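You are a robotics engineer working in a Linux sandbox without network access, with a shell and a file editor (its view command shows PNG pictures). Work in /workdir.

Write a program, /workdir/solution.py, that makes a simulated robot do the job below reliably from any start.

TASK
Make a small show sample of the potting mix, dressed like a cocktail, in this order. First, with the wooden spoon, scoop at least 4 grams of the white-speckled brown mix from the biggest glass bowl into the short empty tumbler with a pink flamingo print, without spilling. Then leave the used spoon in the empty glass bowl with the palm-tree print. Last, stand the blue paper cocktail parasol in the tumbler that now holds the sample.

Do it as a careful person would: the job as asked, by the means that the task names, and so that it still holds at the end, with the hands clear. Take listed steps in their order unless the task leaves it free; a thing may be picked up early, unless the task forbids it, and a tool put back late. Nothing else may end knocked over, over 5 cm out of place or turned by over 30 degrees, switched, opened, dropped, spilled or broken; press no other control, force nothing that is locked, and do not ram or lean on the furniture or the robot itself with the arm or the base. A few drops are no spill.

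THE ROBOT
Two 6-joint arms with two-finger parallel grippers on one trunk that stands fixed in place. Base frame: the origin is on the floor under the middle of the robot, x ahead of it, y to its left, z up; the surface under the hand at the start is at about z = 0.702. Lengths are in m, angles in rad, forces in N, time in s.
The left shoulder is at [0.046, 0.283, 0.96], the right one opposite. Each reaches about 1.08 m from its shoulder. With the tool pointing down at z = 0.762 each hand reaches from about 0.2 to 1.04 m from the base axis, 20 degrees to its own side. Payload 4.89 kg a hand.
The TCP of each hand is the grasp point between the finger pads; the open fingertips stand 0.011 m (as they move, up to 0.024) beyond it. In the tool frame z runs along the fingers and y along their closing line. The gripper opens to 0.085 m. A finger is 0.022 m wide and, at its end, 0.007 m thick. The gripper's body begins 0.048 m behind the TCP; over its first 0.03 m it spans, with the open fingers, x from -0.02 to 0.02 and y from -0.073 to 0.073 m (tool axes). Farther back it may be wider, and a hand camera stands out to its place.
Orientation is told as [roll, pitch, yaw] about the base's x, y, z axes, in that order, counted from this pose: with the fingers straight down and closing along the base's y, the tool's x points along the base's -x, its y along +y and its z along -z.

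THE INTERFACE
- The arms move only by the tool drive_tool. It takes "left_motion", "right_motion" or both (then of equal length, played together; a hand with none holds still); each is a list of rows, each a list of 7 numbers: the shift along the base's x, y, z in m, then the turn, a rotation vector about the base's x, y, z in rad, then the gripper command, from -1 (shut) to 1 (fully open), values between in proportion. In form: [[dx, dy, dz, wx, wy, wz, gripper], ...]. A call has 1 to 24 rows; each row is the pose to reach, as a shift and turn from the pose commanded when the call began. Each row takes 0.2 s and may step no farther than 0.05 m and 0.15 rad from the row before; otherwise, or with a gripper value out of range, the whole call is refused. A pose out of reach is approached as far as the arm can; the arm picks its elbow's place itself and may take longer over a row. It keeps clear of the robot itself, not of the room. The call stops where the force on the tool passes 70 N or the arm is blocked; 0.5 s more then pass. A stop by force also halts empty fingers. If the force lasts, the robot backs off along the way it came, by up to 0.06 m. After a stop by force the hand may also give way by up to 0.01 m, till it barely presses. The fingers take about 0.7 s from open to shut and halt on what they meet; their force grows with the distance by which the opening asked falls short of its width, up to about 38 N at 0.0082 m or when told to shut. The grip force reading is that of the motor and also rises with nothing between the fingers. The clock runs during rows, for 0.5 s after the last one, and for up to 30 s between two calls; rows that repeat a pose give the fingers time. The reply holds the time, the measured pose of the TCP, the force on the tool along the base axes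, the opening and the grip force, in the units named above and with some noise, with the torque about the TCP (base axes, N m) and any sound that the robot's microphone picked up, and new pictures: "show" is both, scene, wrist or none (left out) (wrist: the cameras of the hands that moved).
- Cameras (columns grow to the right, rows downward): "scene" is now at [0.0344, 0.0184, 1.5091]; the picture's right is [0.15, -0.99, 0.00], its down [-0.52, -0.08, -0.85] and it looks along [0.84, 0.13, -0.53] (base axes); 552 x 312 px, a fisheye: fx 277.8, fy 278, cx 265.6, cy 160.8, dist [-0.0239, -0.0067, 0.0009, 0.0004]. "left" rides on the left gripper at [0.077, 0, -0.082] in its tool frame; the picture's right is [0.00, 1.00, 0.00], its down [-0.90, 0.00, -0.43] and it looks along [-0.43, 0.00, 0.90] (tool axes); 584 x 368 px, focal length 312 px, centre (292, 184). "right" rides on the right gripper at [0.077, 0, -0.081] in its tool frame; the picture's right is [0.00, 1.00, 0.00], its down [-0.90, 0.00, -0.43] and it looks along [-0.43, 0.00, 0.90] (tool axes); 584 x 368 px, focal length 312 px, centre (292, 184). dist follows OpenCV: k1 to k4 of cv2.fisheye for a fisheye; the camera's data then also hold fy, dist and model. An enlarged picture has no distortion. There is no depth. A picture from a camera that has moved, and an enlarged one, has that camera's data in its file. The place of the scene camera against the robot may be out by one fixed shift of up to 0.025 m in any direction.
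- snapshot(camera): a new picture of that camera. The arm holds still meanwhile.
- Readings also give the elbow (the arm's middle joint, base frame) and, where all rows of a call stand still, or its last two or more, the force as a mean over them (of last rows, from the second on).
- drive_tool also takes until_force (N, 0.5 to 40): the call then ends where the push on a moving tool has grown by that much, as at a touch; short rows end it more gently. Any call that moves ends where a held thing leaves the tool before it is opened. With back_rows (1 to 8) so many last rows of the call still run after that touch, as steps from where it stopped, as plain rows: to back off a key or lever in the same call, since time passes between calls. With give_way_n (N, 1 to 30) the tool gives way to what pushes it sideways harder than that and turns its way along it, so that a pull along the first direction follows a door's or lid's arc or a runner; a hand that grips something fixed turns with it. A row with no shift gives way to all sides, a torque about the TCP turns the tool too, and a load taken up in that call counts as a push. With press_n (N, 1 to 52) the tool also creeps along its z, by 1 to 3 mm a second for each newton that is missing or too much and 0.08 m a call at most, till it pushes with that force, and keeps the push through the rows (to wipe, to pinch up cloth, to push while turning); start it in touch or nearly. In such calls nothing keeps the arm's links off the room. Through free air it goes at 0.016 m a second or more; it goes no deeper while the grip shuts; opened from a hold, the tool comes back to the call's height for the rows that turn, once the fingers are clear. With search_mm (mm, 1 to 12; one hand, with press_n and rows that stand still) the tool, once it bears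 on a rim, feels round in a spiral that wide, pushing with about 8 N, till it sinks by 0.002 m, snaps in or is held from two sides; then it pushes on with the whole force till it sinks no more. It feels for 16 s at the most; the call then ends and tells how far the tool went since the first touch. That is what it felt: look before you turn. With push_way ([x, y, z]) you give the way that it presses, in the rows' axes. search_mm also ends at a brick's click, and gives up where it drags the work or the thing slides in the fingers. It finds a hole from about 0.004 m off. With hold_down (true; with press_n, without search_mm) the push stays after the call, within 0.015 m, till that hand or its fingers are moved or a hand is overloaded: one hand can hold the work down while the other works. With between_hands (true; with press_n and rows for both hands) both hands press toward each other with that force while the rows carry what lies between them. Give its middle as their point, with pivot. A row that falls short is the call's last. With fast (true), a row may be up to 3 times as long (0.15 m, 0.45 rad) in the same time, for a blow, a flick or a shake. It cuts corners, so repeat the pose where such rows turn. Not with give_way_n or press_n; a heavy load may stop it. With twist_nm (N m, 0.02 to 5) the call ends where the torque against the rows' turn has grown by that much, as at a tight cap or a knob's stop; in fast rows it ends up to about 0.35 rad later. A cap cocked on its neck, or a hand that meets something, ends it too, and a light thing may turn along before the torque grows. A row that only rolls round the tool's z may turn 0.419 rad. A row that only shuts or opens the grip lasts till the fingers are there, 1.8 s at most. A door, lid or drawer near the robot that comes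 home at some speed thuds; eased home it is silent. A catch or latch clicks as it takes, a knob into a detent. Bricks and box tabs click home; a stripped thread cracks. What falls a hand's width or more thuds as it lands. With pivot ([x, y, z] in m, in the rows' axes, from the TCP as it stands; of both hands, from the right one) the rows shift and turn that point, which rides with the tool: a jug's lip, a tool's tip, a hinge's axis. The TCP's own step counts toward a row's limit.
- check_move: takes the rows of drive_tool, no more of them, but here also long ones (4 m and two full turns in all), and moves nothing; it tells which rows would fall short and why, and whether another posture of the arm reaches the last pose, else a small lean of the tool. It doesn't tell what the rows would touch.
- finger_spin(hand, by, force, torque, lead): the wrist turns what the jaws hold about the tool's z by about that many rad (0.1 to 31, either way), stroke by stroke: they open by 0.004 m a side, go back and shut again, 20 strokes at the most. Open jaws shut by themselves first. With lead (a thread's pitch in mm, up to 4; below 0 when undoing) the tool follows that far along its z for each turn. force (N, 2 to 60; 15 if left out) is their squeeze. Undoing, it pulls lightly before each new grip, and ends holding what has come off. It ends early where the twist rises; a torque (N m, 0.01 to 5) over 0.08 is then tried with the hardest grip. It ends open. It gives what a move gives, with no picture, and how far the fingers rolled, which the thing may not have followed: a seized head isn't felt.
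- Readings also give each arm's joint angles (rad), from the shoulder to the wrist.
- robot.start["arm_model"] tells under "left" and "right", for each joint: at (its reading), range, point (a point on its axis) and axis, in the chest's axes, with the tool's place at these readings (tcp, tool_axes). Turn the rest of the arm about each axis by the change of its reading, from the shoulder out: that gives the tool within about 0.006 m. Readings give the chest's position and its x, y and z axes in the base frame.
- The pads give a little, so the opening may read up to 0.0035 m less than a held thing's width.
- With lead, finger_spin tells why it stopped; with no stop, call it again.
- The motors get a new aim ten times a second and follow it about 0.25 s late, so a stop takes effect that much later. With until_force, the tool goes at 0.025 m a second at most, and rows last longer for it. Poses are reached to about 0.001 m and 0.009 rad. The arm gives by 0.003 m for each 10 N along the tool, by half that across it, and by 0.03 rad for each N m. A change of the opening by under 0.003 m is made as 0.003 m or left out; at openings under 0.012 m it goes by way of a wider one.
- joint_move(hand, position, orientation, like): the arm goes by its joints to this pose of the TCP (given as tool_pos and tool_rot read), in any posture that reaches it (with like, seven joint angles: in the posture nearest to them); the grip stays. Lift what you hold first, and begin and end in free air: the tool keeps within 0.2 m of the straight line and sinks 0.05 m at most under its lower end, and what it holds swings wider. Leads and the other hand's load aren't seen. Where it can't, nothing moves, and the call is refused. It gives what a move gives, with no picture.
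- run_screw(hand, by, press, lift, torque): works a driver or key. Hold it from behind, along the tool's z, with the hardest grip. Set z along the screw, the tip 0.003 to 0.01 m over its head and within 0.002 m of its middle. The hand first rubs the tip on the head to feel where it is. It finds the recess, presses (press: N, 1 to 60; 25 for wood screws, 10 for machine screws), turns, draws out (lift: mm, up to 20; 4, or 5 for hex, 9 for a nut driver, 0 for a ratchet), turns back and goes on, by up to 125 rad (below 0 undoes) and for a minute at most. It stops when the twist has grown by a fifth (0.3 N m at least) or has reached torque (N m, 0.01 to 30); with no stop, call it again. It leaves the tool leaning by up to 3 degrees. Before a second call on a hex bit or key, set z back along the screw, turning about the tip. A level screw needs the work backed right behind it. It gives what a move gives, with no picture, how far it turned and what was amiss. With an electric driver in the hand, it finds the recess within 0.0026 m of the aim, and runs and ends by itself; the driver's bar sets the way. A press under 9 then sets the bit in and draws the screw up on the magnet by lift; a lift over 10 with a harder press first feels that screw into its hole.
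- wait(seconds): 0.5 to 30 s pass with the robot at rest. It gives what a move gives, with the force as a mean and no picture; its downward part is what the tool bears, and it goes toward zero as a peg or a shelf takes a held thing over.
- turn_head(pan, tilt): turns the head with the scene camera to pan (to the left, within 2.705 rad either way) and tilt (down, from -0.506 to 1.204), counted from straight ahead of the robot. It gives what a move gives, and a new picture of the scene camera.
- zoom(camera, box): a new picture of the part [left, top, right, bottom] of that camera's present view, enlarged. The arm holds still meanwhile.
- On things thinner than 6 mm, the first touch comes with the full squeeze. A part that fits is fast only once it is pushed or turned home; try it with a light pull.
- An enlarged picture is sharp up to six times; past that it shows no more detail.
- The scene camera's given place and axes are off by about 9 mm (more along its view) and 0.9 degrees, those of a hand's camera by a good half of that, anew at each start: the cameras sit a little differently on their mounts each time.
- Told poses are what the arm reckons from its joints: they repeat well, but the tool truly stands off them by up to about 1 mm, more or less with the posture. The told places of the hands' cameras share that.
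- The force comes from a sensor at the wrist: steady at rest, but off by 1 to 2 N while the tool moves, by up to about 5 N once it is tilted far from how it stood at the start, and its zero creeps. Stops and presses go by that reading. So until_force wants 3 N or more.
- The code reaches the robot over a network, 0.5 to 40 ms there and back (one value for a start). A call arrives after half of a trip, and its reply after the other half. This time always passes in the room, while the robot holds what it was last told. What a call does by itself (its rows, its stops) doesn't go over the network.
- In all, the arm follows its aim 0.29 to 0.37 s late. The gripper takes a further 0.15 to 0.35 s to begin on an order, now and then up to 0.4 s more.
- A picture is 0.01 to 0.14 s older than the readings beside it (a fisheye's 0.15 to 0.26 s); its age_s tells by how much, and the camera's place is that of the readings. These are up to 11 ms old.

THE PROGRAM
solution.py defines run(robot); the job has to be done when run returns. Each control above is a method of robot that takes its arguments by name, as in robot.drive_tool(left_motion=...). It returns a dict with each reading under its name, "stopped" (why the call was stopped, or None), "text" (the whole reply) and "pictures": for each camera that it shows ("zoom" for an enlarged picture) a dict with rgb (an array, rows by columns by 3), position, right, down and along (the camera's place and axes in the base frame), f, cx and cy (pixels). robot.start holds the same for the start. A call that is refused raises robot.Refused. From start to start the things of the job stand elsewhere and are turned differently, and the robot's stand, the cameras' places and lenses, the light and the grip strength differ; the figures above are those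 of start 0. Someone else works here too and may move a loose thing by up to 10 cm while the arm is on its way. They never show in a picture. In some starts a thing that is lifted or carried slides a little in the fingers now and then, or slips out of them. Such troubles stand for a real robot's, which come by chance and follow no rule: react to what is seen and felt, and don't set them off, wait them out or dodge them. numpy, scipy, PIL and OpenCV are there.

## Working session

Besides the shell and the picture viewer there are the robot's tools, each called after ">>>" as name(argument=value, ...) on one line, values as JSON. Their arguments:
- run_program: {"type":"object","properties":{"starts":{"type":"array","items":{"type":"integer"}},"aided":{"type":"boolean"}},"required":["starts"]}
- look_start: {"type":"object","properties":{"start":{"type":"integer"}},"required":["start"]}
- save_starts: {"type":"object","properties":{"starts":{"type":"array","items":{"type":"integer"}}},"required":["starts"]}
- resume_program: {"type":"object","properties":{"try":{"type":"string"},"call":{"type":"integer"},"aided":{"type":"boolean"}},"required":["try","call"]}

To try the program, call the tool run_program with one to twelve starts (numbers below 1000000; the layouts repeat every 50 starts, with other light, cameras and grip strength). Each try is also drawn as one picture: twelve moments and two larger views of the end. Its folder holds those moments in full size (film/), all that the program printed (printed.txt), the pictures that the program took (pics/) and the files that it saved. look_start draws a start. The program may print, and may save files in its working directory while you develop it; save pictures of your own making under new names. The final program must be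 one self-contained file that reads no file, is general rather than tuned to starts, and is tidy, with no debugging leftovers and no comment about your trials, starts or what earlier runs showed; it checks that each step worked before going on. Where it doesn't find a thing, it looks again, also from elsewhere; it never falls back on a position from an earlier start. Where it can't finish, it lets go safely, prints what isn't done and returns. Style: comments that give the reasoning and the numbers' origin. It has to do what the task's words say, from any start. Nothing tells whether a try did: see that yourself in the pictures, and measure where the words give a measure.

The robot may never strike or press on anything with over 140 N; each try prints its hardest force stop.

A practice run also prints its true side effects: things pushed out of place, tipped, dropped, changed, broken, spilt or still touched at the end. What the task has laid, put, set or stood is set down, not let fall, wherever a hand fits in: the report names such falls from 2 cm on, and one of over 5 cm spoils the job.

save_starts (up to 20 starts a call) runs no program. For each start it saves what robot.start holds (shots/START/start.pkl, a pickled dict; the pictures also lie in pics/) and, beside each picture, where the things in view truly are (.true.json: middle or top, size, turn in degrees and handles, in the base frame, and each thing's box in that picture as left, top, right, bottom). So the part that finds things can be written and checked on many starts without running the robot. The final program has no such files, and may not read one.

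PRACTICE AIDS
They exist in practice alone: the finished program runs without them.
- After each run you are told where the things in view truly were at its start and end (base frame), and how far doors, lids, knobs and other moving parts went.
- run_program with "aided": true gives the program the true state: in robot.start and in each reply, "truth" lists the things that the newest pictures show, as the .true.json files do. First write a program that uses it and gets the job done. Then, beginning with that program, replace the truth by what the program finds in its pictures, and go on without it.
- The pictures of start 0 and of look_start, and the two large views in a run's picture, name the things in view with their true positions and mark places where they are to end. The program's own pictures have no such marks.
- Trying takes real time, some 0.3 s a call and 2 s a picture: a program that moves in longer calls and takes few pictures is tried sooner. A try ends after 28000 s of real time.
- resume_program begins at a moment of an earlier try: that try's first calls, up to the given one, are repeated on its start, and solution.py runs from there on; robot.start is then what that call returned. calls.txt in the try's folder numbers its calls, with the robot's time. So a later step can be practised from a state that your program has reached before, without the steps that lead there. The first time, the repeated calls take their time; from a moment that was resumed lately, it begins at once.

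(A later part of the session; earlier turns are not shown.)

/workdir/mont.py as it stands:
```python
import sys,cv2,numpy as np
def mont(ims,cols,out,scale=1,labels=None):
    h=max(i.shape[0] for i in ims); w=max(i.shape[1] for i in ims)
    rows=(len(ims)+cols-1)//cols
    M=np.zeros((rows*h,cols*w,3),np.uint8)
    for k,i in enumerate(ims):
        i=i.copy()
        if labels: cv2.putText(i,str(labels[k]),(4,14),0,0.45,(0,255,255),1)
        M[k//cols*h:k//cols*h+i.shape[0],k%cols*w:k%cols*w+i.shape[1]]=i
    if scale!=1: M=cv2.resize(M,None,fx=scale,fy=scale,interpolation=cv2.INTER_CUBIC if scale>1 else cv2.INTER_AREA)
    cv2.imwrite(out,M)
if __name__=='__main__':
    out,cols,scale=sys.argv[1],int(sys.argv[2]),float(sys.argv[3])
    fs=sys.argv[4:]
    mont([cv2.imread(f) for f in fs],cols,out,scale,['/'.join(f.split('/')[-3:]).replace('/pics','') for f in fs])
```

```bash
cd /workdir && cat src/e_job.py
```

```text
# ---------------------------------------------------------------- the job

# A fit's quality is the share of the outline that shows. Clutter and wood grain
# reach about 0.25; things in plain view give 0.45 and more.
LIKELY, SURE = 0.25, 0.36

# A grain weighs a third of a gram or more, so 12 make the 4 g; the rest is margin.
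ENOUGH = 15

# The working hold (back, lean, depth) has the handle right across the pads and
# just clear of the hand camera. The fingers then fit inside the big bowl.
WORKING_HOLDS = [(back, deg(36), 0.008) for back in (0.145, 0.14, 0.135)]

# Ways of the spoon's tip, as (ahead of the glass's middle, height, pitch in
# degrees, and perhaps roll).
# The scoop dives in steeply, pushes on with the handle just over the rim, and
# levels out as it rises. Rocking it then sheds what would fall off on the way.
OVER_MIX = (0.03, MIX + 0.07, 25)
SCOOP = [(-0.003, MIX + 0.030, 40), (-0.003, MIX + 0.010, 40), (0.024, MIX - 0.022, 38),
         (0.048, MIX - 0.029, 31), (0.066, MIX - 0.020, 24), (0.072, MIX + 0.005, 16),
         (0.062, MIX + 0.035, 7), (0.050, MIX + 0.065, 0)]
SHED = [(0.05, MIX + 0.065, 3, 15), (0.05, MIX + 0.065, 3, -15), (0.05, MIX + 0.065, 0), (0.03, MIX + 0.10, -3)]
# The pour starts with the load over the opening, and dips the tip in as it
# tilts, so nothing can roll off outside. The grains cling up to about 60 degrees.
OVER_TUMBLER = [(r, TUMBLER.rim + z, p) for r, z, p in ((-0.02, 0.07, -3), (0.026, 0.03, 1))]
POUR = [(r, TUMBLER.rim + z, p) for r, z, p in (
    (0.027, 0.019, 6), (0.024, 0.0, 20), (0.018, -0.010, 30), (0.014, -0.018, 40), (0.010, -0.024, 50),
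    (0.006, -0.028, 60), (0.001, -0.030, 70), (-0.004, -0.032, 82))]
OUT_OF_TUMBLER = [(r, TUMBLER.rim + z, p) for r, z, p in ((-0.006, 0.02, 80), (0.02, 0.07, 20))]
# In a bowl it is let go with the head and the handle a few mm over their rests.
RESTS = {BIG: (0.055, MIX - 0.003, 20), EMPTY: (0.047, FLOOR + 0.008, 30)}


def tip_way(middle, heading, way):
    """Spoon poses along a way, in the upright plane through a glass's middle."""
    return [pose_of(at(middle, z) + ahead * level(heading), heading, *deg(angles)) for ahead, z, *angles in way]


def tries(count, trouble):
    """Count off attempts, and give up when none is left."""
    yield from range(count)
    raise GiveUp(trouble)


class Job:
    def __init__(self, robot):
        self.left, self.right = Arm(robot, "left"), Arm(robot, "right")
        self.head = Head(robot)
        self.places = {}   # the middle of each glass's rim, as last seen
        self.spoon = None  # its pose when it last rested
        self.hold = None   # (back, lean, depth) of the spoon in the right hand

    # ------------------------------------------------------------ finding

    def overviews(self):
        """Views of the table with their middles: from the head, and for as long
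        as the caller goes on asking, from the hands."""
        for spots in ([(0.45, -0.05), (0.80, -0.02)], [(0.55, -0.35), (0.55, 0.30)]):
            self.left.park()
            self.right.park()
            yield from [(self.head.look(at(spot, 0.75), 0.3), spot) for spot in spots]
        for spot in itertools.product((0.35, 0.6, 0.85), (-0.3, -0.05, 0.2)):
            arm = self.left if spot[1] > 0 else self.right
            arm.face(at(spot, 0.75), slant=0.6, distance=0.5)
            view = arm.look()
            arm.park()
            yield view, spot

    def find_glassware(self):
        """Pick the three glasses out, and measure each from close by."""
        places = {}
        for view, spot in self.overviews():
            for glass in (TUMBLER, EMPTY, BIG):
                for place, quality in [] if glass in places else find_rims(view, glass, spot, 0.3):
                    if quality > LIKELY and is_described(view, glass, place):
                        self.right.face(place)
                        place, quality = find_rims(self.right.look(), glass, place, 0.12)[0]
                        if quality > SURE:
                            places[glass] = place
                            break
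            if len(places) == 3:
                return places
        raise GiveUp("not found: " + ", ".join(g.name for g in (TUMBLER, EMPTY, BIG) if g not in places))

    def survey(self):
        self.left.calibrate()
        self.right.calibrate()
        # The cameras only disagree if something was moved between their looks.
        for _ in tries(3, "the cameras don't agree on where the glassware is"):
            self.places = self.find_glassware()
            self.right.park()
            if self.head.match(self.places):
                return

    def track(self, glass, view):
        """Update a glass's place. Gives how far it has moved; None if unseen."""
        old = self.places[glass]
        new, quality = fit_rim(view, glass, old)
        if quality > LIKELY and apart(new, old) < 0.004:
            return 0.0
        new, quality = find_rims(view, glass, old, 0.12)[0]
        if quality < SURE:
            return None
        self.places[glass] = new
        return apart(new, old)

    def glass_stands(self, glass, arm, view=None):
        """Whether a glass is seen where it was, by the head or else by a hand."""
        moved = self.track(glass, view or self.head.look(self.places[glass], glass.radius + 0.13))
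        if moved is None:
            moved = self.track(glass, arm.look())
        return moved is not None and moved < 0.004

    def in_bowl(self, pose, glass):
        """Whether a spoon at this pose has its head down in the glass."""
        head = spoon_point(pose, SPOON_HEAD[0])
        return apart(head, self.places[glass]) < glass.radius - 0.02 and head[2] < glass.rim

    def spoon_guesses(self):
        """Rough poses of the spoon: where it was left, then wherever it shows."""
        if self.spoon is not None:
            yield self.spoon
        for view, spot in self.overviews():
            fits = find_spoons(view, spot, 0.3)[:2]
            for glass in (BIG, EMPTY):
                if view.shows(self.places[glass]):
                    fits += find_spoons(view, self.places[glass], glass.radius, glass)[:1]
            yield from (pose for pose, quality in sorted(fits, key=lambda fit: -fit[1]) if quality > LIKELY)

    def find_spoon(self):
        """Measure the resting spoon from two sides. Gives those views."""
        for guess in self.spoon_guesses():
            middle = spoon_point(guess)
            self.right.face(middle)
            views = [self.right.look()]
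            glass = next((g for g in (BIG, EMPTY) if self.in_bowl(guess, g)), None)
            fits = [fit_spoon(views, guess), *find_spoons(views[0], guess, 0.15, glass)]
            pose, quality = max(fits, key=lambda fit: fit[1])
            if quality < LIKELY:
                continue
            # A step across the handle shows how high each part of it is.
            across = level(pose[3] + np.pi / 2)
            self.right.move(self.right.pose - pose_of(0.1 * across * np.sign(across @ (1, 1, 0))))
            views.append(self.right.look())
            self.spoon, quality = fit_spoon(views, pose)
            if quality > SURE:
                return views
        raise GiveUp("the spoon is nowhere to be seen")

    # ------------------------------------------------------------ the spoon

    def close_in(self, arm, stages, all_still, **options):
        """Go through stages with a look at each. If something has been moved
        meanwhile, back out to the first of them and give False."""
        for count, stage in enumerate(stages):
            if count:
                arm.move(stage, **options)
            else:
                arm.travel(stage, **options)
            if not all_still():
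                if count:
                    arm.move(*stages[count - 1::-1], **options)
                return False
        return True

    def spoon_lies_still(self):
        """Whether the resting spoon and the glassware by it are where they were."""
        view = self.head.look(spoon_point(self.spoon), 0.28)
        moves = [self.track(glass, view) for glass, place in self.places.items()
                 if apart(place, self.right.pose) < glass.radius + 0.2]

        def head_in_place(view):
            pose, quality = fit_spoon([view], self.spoon, NECK)
            return quality > LIKELY and apart(spoon_point(pose, 0.05), spoon_point(self.spoon, 0.05)) < 0.008

        return not any(moves) and (head_in_place(view) or head_in_place(self.right.look()))

    def carrying_holds(self, views):
        """Holds on the resting spoon that leave the gripper room, the best first.
        Upright fingers hold a lying handle along their whole edge, and behind
        0.21 they stay outside a bowl that the spoon is laid in."""
        glassware = [*self.places.items()]
        glassware += [(SMALL, p) for p, q in find_rims(views[0], SMALL, spoon_point(self.spoon), 0.25) if q > SURE]
        rated = []
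        for back, lean in itertools.product(np.arange(0.12, 0.281, 0.01), deg([0, 10, 20, 30])):
            hold = np.array([back, lean, 0.010])
            points = gripper_at(compose(self.spoon, spoon_hold(*hold)))
            hold[2] += max(0, TABLE - points[:, 2].min()) / np.cos(self.spoon[4] - lean)
            points = gripper_at(compose(self.spoon, spoon_hold(*hold)))
            room = clearance(points, glassware)
            # Other things are no taller than the glassware. A place is surely free
            # of them where a camera sees bare wood behind it.
            doubt = np.mean((points[:, 2] < BIG.rim) * (1 - np.max([v.has("wood", points) for v in views], 0)))
            cost = 5 * doubt + 100 * max(0, 0.012 - room) + lean + 2 * abs(back - 0.22) + 0.4 * (back < 0.205)
            if room > 0.002:
                rated.append((cost, hold))
        return [hold for _, hold in sorted(rated, key=lambda pair: pair[0])]

    def working_holds(self):
        """Working holds that the spoon allows as it rests."""
        return [np.array(hold) for hold in WORKING_HOLDS if self.in_bowl(self.spoon, BIG)
                and clearance(gripper_at(compose(self.spoon, spoon_hold(*hold))), self.places.items()) > 0.003]

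    def grip_spoon(self, holds):
        """Take the resting spoon in the first hold that is in reach."""
        arm = self.right
        grips = ((hold, compose(self.spoon, spoon_hold(*hold))) for hold in holds)
        hold, grip = next(((h, g) for h, g in grips if arm.reaches(raised(g, 0.14), g)), (None, None))
        if hold is None:
            return False
        arm.width = 0.028
        if not self.close_in(arm, [raised(grip, up) for up in (0.14, 0.08, 0.03)], self.spoon_lies_still):
            return False
        # Over the table the fingertips feel for it, then rise by what they gain
        # in length as they shut.
        on_table = gripper_at(grip)[:, 2].min() < TABLE + 0.003
        if not arm.move(raised(grip, -0.005 * on_table), touch=4):
            arm.move(raised(arm.pose, 0.002))
        if abs(arm.pose[2] - grip[2]) < 0.007:
            arm.grip(0)
            # The handle is 0.012 thick, and the pads give a little.
            if 0.008 < arm.gap < 0.015:
                self.hold = hold
                return True
            arm.grip(0.028)
        arm.move(raised(grip, 0.14))
        return False

    def glass_and_hold(self, glass):
        """Look at a glass, and at how the spoon sits in the hand. Gives whether
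        the glass stands where it did."""
        view = self.head.look((self.places[glass] + self.right.pose[:3]) / 2, 0.22)
        hold, quality = fit_hold(view, self.right.pose, self.hold)
        if quality > 0.15:
            self.hold = hold
        return self.glass_stands(glass, self.right, view)

    def bring_spoon(self, glass, heading, way, **options):
        """Bring the held spoon to a glass by stages, following it if it is moved."""
        for _ in tries(6, f"the {glass.name} doesn't stay in sight and in place"):
            if self.close_in(self.right, tip_way(self.places[glass], heading, way),
                             lambda: self.glass_and_hold(glass), hold=spoon_hold(*self.hold), **options):
                return

    def bowl_heading(self, glass):
        """Nearly along the right arm, where it reaches farthest."""
        x, y, _ = self.places[glass] - (0.046, -0.283, 0)
        return np.arctan2(y, x) + deg(5)

    def lay_spoon(self, glass):
        """Set the held spoon down with its head in a bowl and its handle on the rim."""
        arm, heading = self.right, self.bowl_heading(glass)
        ahead, height, pitch = RESTS[glass]
        self.bring_spoon(glass, heading, [(ahead - 0.01, glass.rim + 0.07, 5), (ahead, glass.rim, pitch)], pace=0.7)
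        # Fingers that would meet the rim keep the handle higher.
        rests = tip_way(self.places[glass], heading, [(ahead, height, pitch + more) for more in range(0, 20, 2)])
        hold = spoon_hold(*self.hold)
        rest = next((r for r in rests if clearance(gripper_at(compose(r, hold)), self.places.items()) > 0.003), rests[-1])
        arm.move(rest, hold=hold, touch=3)
        self.spoon = compose(arm.pose, inverse(hold))
        arm.grip(0.028)
        arm.move(raised(arm.pose, 0.1))

    def take_spoon_to_work(self):
        """Only fingertips can take a spoon off the table, and in them it would
        pivot. So it is first laid in the big bowl, where its handle stands free."""
        for _ in tries(8, "no hold on the spoon"):
            views = self.find_spoon()
            holds = self.working_holds()
            if holds:
                if self.grip_spoon(holds):
                    return
            elif self.grip_spoon(self.carrying_holds(views)):
                self.lay_spoon(BIG)

    def scoop(self):
        arm, heading = self.right, self.bowl_heading(BIG)
        self.bring_spoon(BIG, heading, [OVER_MIX], pace=0.5)
        hold = spoon_hold(*self.hold)
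        arm.move(*tip_way(self.places[BIG], heading, SCOOP), hold=hold, pace=0.3, touch=10)
        arm.move(*tip_way(self.places[BIG], heading, SHED), hold=hold, pace=0.6)

    def pour(self):
        # Pointing left and a little back, the arm clears its trunk even by a near tumbler.
        arm, heading = self.right, deg(120)
        self.bring_spoon(TUMBLER, heading, OVER_TUMBLER, pace=0.9)
        hold = spoon_hold(*self.hold)
        arm.move(*tip_way(self.places[TUMBLER], heading, POUR), hold=hold, pace=0.35)
        arm.move(*tip_way(self.places[TUMBLER], heading, OUT_OF_TUMBLER), hold=hold, pace=0.7)

    def grains_in_tumbler(self):
        for _ in tries(3, "the tumbler is out of sight"):
            self.left.face(self.places[TUMBLER], slant=0.0)
            if self.glass_stands(TUMBLER, self.left):
                view = self.left.look(self.places[TUMBLER], 0.05)
                self.left.park()
                return count_grains(view, fit_rim(view, TUMBLER, self.places[TUMBLER])[0])

    def fill_tumbler(self):
        for _ in tries(6, "too little mix has reached the tumbler"):
            try:
                self.take_spoon_to_work()
                self.scoop()
                self.pour()
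                self.lay_spoon(BIG)
            except Slipped:
                self.spoon = None
            if self.grains_in_tumbler() >= ENOUGH:
                return

    def leave_spoon(self):
        for _ in tries(8, "the spoon doesn't come to rest in the empty bowl"):
            views = self.find_spoon()
            if self.in_bowl(self.spoon, EMPTY):
                self.right.park()
                return
            try:
                if self.grip_spoon(self.carrying_holds(views)):
                    self.lay_spoon(EMPTY)
            except Slipped:
                self.spoon = None

    # ------------------------------------------------------------ the parasol

    def measure_parasol(self, guess):
        """Its pose from two close views, or None if it isn't there."""
        views = []
        for slant in np.clip(guess[0] - 0.3, 0, 0.6) + np.array([0.35, 0.0]):
            self.left.face(guess[:3], slant, 0.32)
            views.append(self.left.look(guess[:3], 0.12))
            edge = canopy_edge(views[-1])
            if edge is None:
                return None
            guess = guess_canopy(views[-1], edge)
        pose, miss = fit_canopy(views, guess)
        return pose if miss < 0.001 else None

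    def find_parasol(self):
        for view, _ in self.overviews():
            edge = canopy_edge(view)
            pose = None if edge is None else self.measure_parasol(guess_canopy(view, edge))
            if pose is not None:
                return pose
        raise GiveUp("the parasol is nowhere to be seen")

    def take_parasol(self, pose):
        """Pinch the knob and draw the parasol out along its stick."""
        arm = self.left
        arm.width = 0.02

        def still():
            nonlocal pose
            old, (pose, miss) = pose, fit_canopy([arm.look(pose[:3], 0.055)], pose)
            return miss < 0.001 and np.linalg.norm(pose[:3] - old[:3]) < 0.006

        def short_of_grip(by):
            return compose(pose, PARASOL_HOLD + pose_of(by * UP))

        if not self.close_in(arm, [short_of_grip(by) for by in (0.11, 0.06, 0.02)], still):
            return False
        arm.move(short_of_grip(0), touch=3)
        arm.grip(0)
        if not 0.002 < arm.gap < 0.006:
            arm.grip(0.02)
        arm.move(short_of_grip(0.115), pace=0.6)
        return arm.taken_at is not None

    def set_parasol(self):
        arm = self.left
        for _ in tries(6, "the tumbler doesn't stay in sight and in place"):
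            stages = [pose_of(at(self.places[TUMBLER], TUMBLER.rim + STICK_TIP + up)) for up in (0.06, 0.012)]
            if self.close_in(arm, stages, lambda: self.glass_stands(TUMBLER, arm), hold=PARASOL_HOLD):
                break
        arm.move(pose_of(at(self.places[TUMBLER], FLOOR + STICK_TIP + 0.004)), hold=PARASOL_HOLD, touch=3)
        pose = compose(arm.pose, inverse(PARASOL_HOLD))
        arm.grip(0.03)
        arm.move(raised(arm.pose, 0.1))
        return pose

    def stand_parasol(self):
        pose = None
        for _ in tries(8, "the parasol doesn't come to stand in the tumbler"):
            pose = None if pose is None else self.measure_parasol(pose)
            pose = self.find_parasol() if pose is None else pose
            tip = compose(pose, pose_of(-STICK_TIP * UP))
            if apart(tip, self.places[TUMBLER]) < TUMBLER.radius + 0.005 and tip[2] < TUMBLER.rim - 0.03:
                self.left.park()
                return
            try:
                if self.take_parasol(pose):
                    pose = self.set_parasol()
            except Slipped:
                pose = None

    def let_go(self):
        """Put back whatever a hand still holds, and draw the hands clear."""
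        for arm in (self.right, self.left):
            if arm.taken_at is not None:
                above = compose(arm.taken_at, pose_of(0.12 * UP))
                arm.travel(above, pace=0.6)
                arm.move(arm.taken_at, touch=3)
                arm.grip(0.028)
                arm.move(above)
            arm.park()


PARASOL_HOLD = pose_of((KNOB_TOP - 0.0085 + FINGERTIP) * UP)


def run(robot):
    job = Job(robot)
    steps = [("find the glassware", job.survey),
             ("scoop the sample into the tumbler", job.fill_tumbler),
             ("leave the spoon in the empty bowl", job.leave_spoon),
             ("stand the parasol in the tumbler", job.stand_parasol)]
    for count, (_, step) in enumerate(steps):
        try:
            step()
        except (GiveUp, robot.Refused) as trouble:
            print(f"Stopped: {trouble}. Not done:", "; ".join(name for name, _ in steps[count:]))
            job.let_go()
            return
    print("Done.")
```

```bash
cd /workdir && cat src/z_dev.py lib.py; cat runs/021_start3/log.txt | head -100
```

```text
# ================================================================ DEV ONLY
import pickle, sys, time, traceback
np.set_printoptions(suppress=True, linewidth=200, precision=3)
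DEV = dict(truth={}, t=0.0, n=0, job=None, pos={})
NAMES = {BIG: 'big palm-print bowl', EMPTY: 'medium palm-print bowl', TUMBLER: 'flamingo tumbler'}
LOG = open('log.txt', 'w')
def log(*a):
    print('%5.1f' % DEV['t'], *a, file=LOG, flush=True)
def mm(x): return np.round(np.array(x) * 1000).astype(int)
def dg(x): return np.round(np.degrees(x), 1)
def tc(name):
    t = DEV['truth'].get(name); return None if t is None else np.array(t['centre'])
def stack(): return '>'.join(f.name for f in traceback.extract_stack() if f.name in Job.__dict__)
class Spy:
    def __init__(s, robot): s.r = robot; s.start = robot.start; s.Refused = robot.Refused; s.see(robot.start)
    def see(s, rep):
        DEV['t'] = rep.get('time_s', DEV['t'])
        for t in rep.get('truth') or []:
            k = t['name'] + ('2' if t['name'] == 'flamingo tumbler' and t['centre'][0] > 0.8 else '')
            DEV['truth'][k] = t; c = np.array(t['centre']); j = DEV['job']
            held = j and ((k == 'wooden spoon' and j.right.taken_at is not None) or (k == 'paper cocktail parasol' and j.left.taken_at is not None))
            if k in DEV['pos'] and np.linalg.norm(c - DEV['pos'][k]) > 0.004 and not held: log('   * MOVED', k, mm(c - DEV['pos'][k]), 'tilt', t.get('tilt'), stack())
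            DEV['pos'][k] = c
    def __getattr__(s, n):
        f = getattr(s.r, n)
        def g(**k):
            rep = f(**k); s.see(rep)
            if rep.get('stopped'): log('   stop:', rep['stopped'][:40], stack())
            if n == 'check_move' and 'every row' not in rep['text']: log('   check:', rep['text'][:150], stack())
            if n == 'drive_tool':
                for l in rep['text'].split('\n'):
                    if 'reach' in l or 'sound' in l or 'heard' in l: log('   text:', l[:150], stack())
            return rep
        return g
def patch(owner, name, after):
    f = owner[name] if isinstance(owner, dict) else getattr(owner, name)
    def g(*a, **k):
        r = f(*a, **k); after(r, *a, **k); return r
    if isinstance(owner, dict): owner[name] = g
    else: setattr(owner, name, g)
def keep(v, who, *a, **k):
    j = DEV['job']; DEV['n'] += 1; v.n = DEV['n']
    pickle.dump(dict(rgb=np.uint8(v.rgb), axes=v.axes, eye=v.eye, focal=v.focal, centre=v.centre, cam=getattr(who, 'side', 'head'), stack=stack(), truth=dict(DEV['truth']),
                     right=j.right.pose, left=j.left.pose, hold=j.hold, spoon=j.spoon, places={g.name: p for g, p in j.places.items()}, t=DEV['t']), open('v%03d.pkl' % DEV['n'], 'wb'))
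def spoon_err(pose):
    t = DEV['truth'].get('wooden spoon')
    if t is None: return ''
    return 'err c', mm((np.array(t['centre']) - pose[:3]) @ axes_of(pose) + [0.1495, 0, -0.002]).tolist(), 'h', mm((np.array(t['handles'][0]) - pose[:3]) @ axes_of(pose) + [0.2095, 0, 0]).tolist()
def par_err(pose):
    c = tc('paper cocktail parasol')
    return '' if c is None else mm((c - pose[:3]) @ axes_of(pose) + [0, 0, 0.0282])
def gerr(g, p):
    c = tc(NAMES[g]); return '' if c is None else mm((p - c)[:2])
patch(Head, 'look', keep); patch(Arm, 'look', keep)
patch(Arm, 'calibrate', lambda r, s: log('mount', s.side, mm(s.mount[:3]), dg(s.mount[3])))
patch(Head, 'match', lambda r, s, p: log('head', r, mm(s.error[1]), *[(g.name, mm(q)[:2].tolist(), gerr(g, q)) for g, q in p.items()]))
patch(Job, 'track', lambda r, s, g, v: log('  track', v.n, g.name, r if not r else mm(r), 'q %.2f' % fit_rim(v, g, s.places[g])[1], gerr(g, s.places[g])))
patch(Job, 'find_spoon', lambda r, s: log('spoon', r[0].n, mm(s.spoon[:3]), dg(s.spoon[3:5]), 'q %.2f' % spoon_match(r, s.spoon[None], 0.002)[0], *spoon_err(s.spoon)))
patch(Job, 'spoon_lies_still', lambda r, s: log('  still', DEV['n'], r))
patch(Job, 'grip_spoon', lambda r, s, h: log('grip', r, len(h), '' if s.hold is None else (mm(s.hold[0]), dg(s.hold[1]), mm(s.hold[2])), s.right.gap, *(spoon_err(compose(s.right.pose, inverse(spoon_hold(*s.hold)))) if r else '')))
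patch(globals(), 'fit_hold', lambda r, v, hand, h: log('  hold', v.n, mm(r[0][0]), dg(r[0][1]), 'q %.2f' % r[1], *spoon_err(compose(hand, inverse(spoon_hold(*r[0]))))))
patch(globals(), 'fit_canopy', lambda r, vs, p: log('  canopy', vs[-1].n, mm(r[0][:3]), dg(r[0][4:]), 'miss %.1f' % (r[1] * 1000), par_err(r[0])))
patch(Job, 'lay_spoon', lambda r, s, g: log('laid', g.name, dg(s.spoon[4]), *spoon_err(s.spoon)))
patch(Job, 'scoop', lambda r, s: (s.head.look(compose(s.right.pose, inverse(spoon_hold(*s.hold)))[:3], 0.08), log('scooped', DEV['n'])))
patch(Job, 'pour', lambda r, s: log('poured'))
patch(Job, 'grains_in_tumbler', lambda r, s: (log('count', DEV['n'], '%.1f' % r), print('count %.1f' % r)))
patch(Job, 'take_parasol', lambda r, s, p: log('parasol taken', r, s.left.gap, par_err(compose(s.left.pose, inverse(PARASOL_HOLD)))))
patch(Job, 'set_parasol', lambda r, s: log('parasol set', par_err(r)))
_init = Job.__init__
def _job_init(s, robot): _init(s, robot); DEV['job'] = s
Job.__init__ = _job_init
_run = run
def run(robot):
    t0 = time.time()
    try: _run(Spy(robot))
    except Exception: traceback.print_exc(file=LOG); print(traceback.format_exc()[-600:])
    log('end; real %.0f s' % (time.time() - t0))
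    robot.turn_head(pan=2.5, tilt=-0.4)
import glob,pickle,time,sys
exec(''.join(open(f).read() for f in sorted(glob.glob('/workdir/src/[a-y]_*.py'))))
from mont import mont
def ld(r,n): return pickle.load(open(f'/workdir/runs/{r}/{n}.pkl','rb'))
def tru(p,name):
    ts=[t for t in (p.get('truth') or []) if t['name']==name]
    return min(ts,key=lambda t:t['centre'][0]) if ts else None
TN,MN,BN,SN,PN='flamingo tumbler','medium palm-print bowl','big palm-print bowl','wooden spoon','paper cocktail parasol'
def hview(p,err,hand=None):
    if hand is None: ax=np.array([p[k] for k in('right','down','along')]).T
    else: ax=axes_of(hpose(p,hand))@CAMERA_AXES
    return View(p,ax@axes_of(err)@ax.T,ax@err[:3])
def hpose(p,h): return np.r_[p['last'][h+'_tool_pos'],p['last'][h+'_tool_rot'][::-1]]
def tspoon(t):
    c,h=np.array(t['centre']),np.array(t['handles'][0]); return c,h
def draw(v,P,im=None,col=(0,255,0),s=1):
    im=cv2.resize(np.uint8(v.rgb[:,:,::-1]),None,fx=s,fy=s,interpolation=cv2.INTER_CUBIC) if im is None else im
    for u in v.project(np.asarray(P).reshape(-1,3))*s:
        if np.abs(u).max()<5000: cv2.circle(im,(int(u[0]),int(u[1])),1,col,-1)
    return im
def wrap(a): return (a+np.pi)%(2*np.pi)-np.pi
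np.set_printoptions(suppress=True,linewidth=200,precision=3)
def lv(r,n):
    p=pickle.load(open(glob.glob(f'/workdir/runs/{r}*/v{n:03d}.pkl')[0],'rb')); v=View.__new__(View)
    v.rgb=np.float32(p['rgb']); v.axes=p['axes']; v.eye=p['eye']; v.focal=p['focal']; v.centre=p['centre']; v.fields={}; v.p=p; return v
mm=lambda x:np.round(np.array(x)*1000,1)
def sheet(items,cols=4,size=400,out='view/a.png'):
    T=[]
    for it in items:
        im,lab=(it if isinstance(it[0],np.ndarray) else (np.uint8(lv(*it).rgb[:,:,::-1]),'%s:%d'%it)); h,w=im.shape[:2]; s=size/max(h,w); t=np.zeros((size,size,3),np.uint8); im=cv2.resize(im,None,fx=s,fy=s,interpolation=cv2.INTER_AREA); t[:im.shape[0],:im.shape[1]]=im[:size,:size]
        cv2.putText(t,lab,(3,14),0,0.45,(0,255,255),1); T.append(t)
    T+=[T[0]*0]*(-len(T)%cols); cv2.imwrite(out,np.vstack([np.hstack(T[i:i+cols]) for i in range(0,len(T),cols)]))
  8.9 mount left [ 0 -5  3] 0.4
 15.6 mount right [ 2 -2 12] -0.2
 29.9 head True [ 7 14  4] ('tumbler', [284, -39], array([1, 0])) ('empty bowl', [626, -174], array([1, 1])) ('big bowl', [851, -105], array([1, 1]))
 38.3 spoon 8 [414  63 704] [93.3  0.5] q 0.50 err c [-2, 2, 2] h [-1, 2, 2]
 47.0   track 10 tumbler 0.0 q 0.67 [1 0]
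 47.0   track 10 empty bowl 0.0 q 0.27 [1 1]
 47.0   still 10 True
 48.3   track 11 tumbler 0.0 q 0.68 [1 0]
 48.3   track 11 empty bowl 0.0 q 0.29 [1 1]
 48.3   still 11 True
 49.9   track 12 tumbler 0.0 q 0.68 [1 0]
 49.9   track 12 empty bowl 0.0 q 0.31 [1 1]
 49.9   still 12 True
 52.3    stop: stopped in row 2 (right hand): the force fill_tumbler>take_spoon_to_work>grip_spoon
 55.5 grip True 68 (np.int64(220), np.float64(0.0), np.int64(20)) 0.0126 err c [-2, -1, 0] h [-1, 0, 0]
 66.1   hold 13 218 -1.2 q 0.40 err c [0, -1, -1] h [0, 0, 0]
 66.1   track 13 big bowl 0.0 q 0.36 [1 1]
 67.8   hold 14 215 -1.2 q 0.28 err c [3, 0, -1] h [4, 0, 0]
 67.8   track 14 big bowl 0.0 q 0.39 [1 1]
 74.2 laid big bowl 19.9 err c [4, -1, -2] h [5, 0, -2]
 78.3 spoon 15 [911 -90 758] [16.9 19.6] q 0.46 err c [-3, 0, 1] h [-2, 1, 1]
 80.7   track 17 empty bowl 0.0 q 0.57 [1 1]
 80.7   track 17 big bowl 0.0 q 0.47 [1 1]
 80.7   still 17 True
 82.0   track 18 empty bowl 0.0 q 0.57 [1 1]
 82.0   track 18 big bowl 0.0 q 0.39 [1 1]
 82.0   still 18 True
 83.3   track 19 empty bowl 0.0 q 0.56 [1 1]
 83.3   track 19 big bowl 0.0 q 0.40 [1 1]
 83.3   still 19 True
 87.5 grip True 3 (np.int64(145), np.float64(36.0), np.int64(8)) 0.0107 err c [-3, 0, 1] h [-2, 0, 2]
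 95.7   hold 20 138 36.4 q 0.17 err c [4, -1, 0] h [5, 0, 2]
 95.7   track 20 big bowl 0.0 q 0.35 [1 1]
114.7 scooped 21
122.9   hold 22 146 34.1 q 0.27 err c [-4, 0, 1] h [-4, 1, 4]
122.9   track 22 tumbler 0.0 q 0.67 [1 0]
124.2   hold 23 145 33.6 q 0.26 err c [-3, 0, 1] h [-3, 0, 5]
124.2   track 23 tumbler 0.0 q 0.47 [1 0]
140.3 poured
150.5   hold 24 148 36.8 q 0.31 err c [-6, 0, 1] h [-5, 0, 1]
150.5   track 24 big bowl 0.0 q 0.33 [1 1]
152.2   hold 25 151 36.8 q 0.19 err c [-9, -1, 0] h [-9, 0, 1]
152.2   track 25 big bowl 0.0 q 0.35 [1 1]
157.0    * MOVED wooden spoon [ 5  1 -6] tilt 25 fill_tumbler>lay_spoon
158.5 laid big bowl 20.2 err c [-2, -1, -4] h [-1, -1, 1]
162.8   track 26 tumbler 0.0 q 0.65 [1 0]
167.2 count 27 15.8
171.6 spoon 28 [900 -91 748] [17.4 23.9] q 0.47 err c [-1, 0, 0] h [-2, 1, 2]
173.8   track 30 empty bowl 0.0 q 0.57 [1 1]
173.8   track 30 big bowl 0.0 q 0.46 [1 1]
173.8   still 30 True
175.1   track 31 empty bowl 0.0 q 0.57 [1 1]
175.1   track 31 big bowl 0.0 q 0.41 [1 1]
175.1   still 31 True
176.4   track 32 empty bowl 0.0 q 0.56 [1 1]
176.4   track 32 big bowl 0.0 q 0.36 [1 1]
176.4   still 32 True
180.4 grip True 52 (np.int64(220), np.float64(0.0), np.int64(10)) 0.0118 err c [-1, 0, -1] h [0, 0, 1]
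189.0   hold 33 223 1.0 q 0.42 err c [-4, 0, 1] h [-3, -1, 1]
189.0   track 33 empty bowl 0.0 q 0.47 [1 1]
191.2   hold 34 225 1.1 q 0.24 err c [-6, 0, 1] h [-5, 0, 1]
191.2   track 34 empty bowl 0.0 q 0.45 [1 1]
196.4    * MOVED wooden spoon [ 7  2 -9] tilt 34 leave_spoon>lay_spoon
197.9 laid empty bowl 30.1 err c [5, 0, -4] h [5, -1, 0]
202.0 spoon 35 [ 669 -162  708] [15.9 32.9] q 0.40 err c [2, 0, -1] h [2, 0, 0]
210.5   canopy 40 [858 115 858] [-21.6   2.6] miss 0.6 [ 2  3 -3]
212.3   canopy 41 [857 116 858] [-21.6   2.6] miss 0.3 [ 2  1 -3]
213.5   canopy 42 [856 117 858] [-21.6   2.6] miss 0.3 [ 3  1 -4]
214.6   canopy 43 [856 117 857] [-21.6   2.6] miss 0.3 [ 3  0 -3]
220.2 parasol taken True 0.0033 [ 4  1 -2]
227.9   track 44 tumbler 0.0 q 0.45 [1 0]
229.1   track 45 tumbler 0.0 q 0.35 [1 0]
236.9 parasol set [ 4 -1 -5]
239.7   canopy 47 [285 -40 786] [ -6.6 -12.9] miss 0.4 [0 7 2]
244.1 end; real 224 s
```

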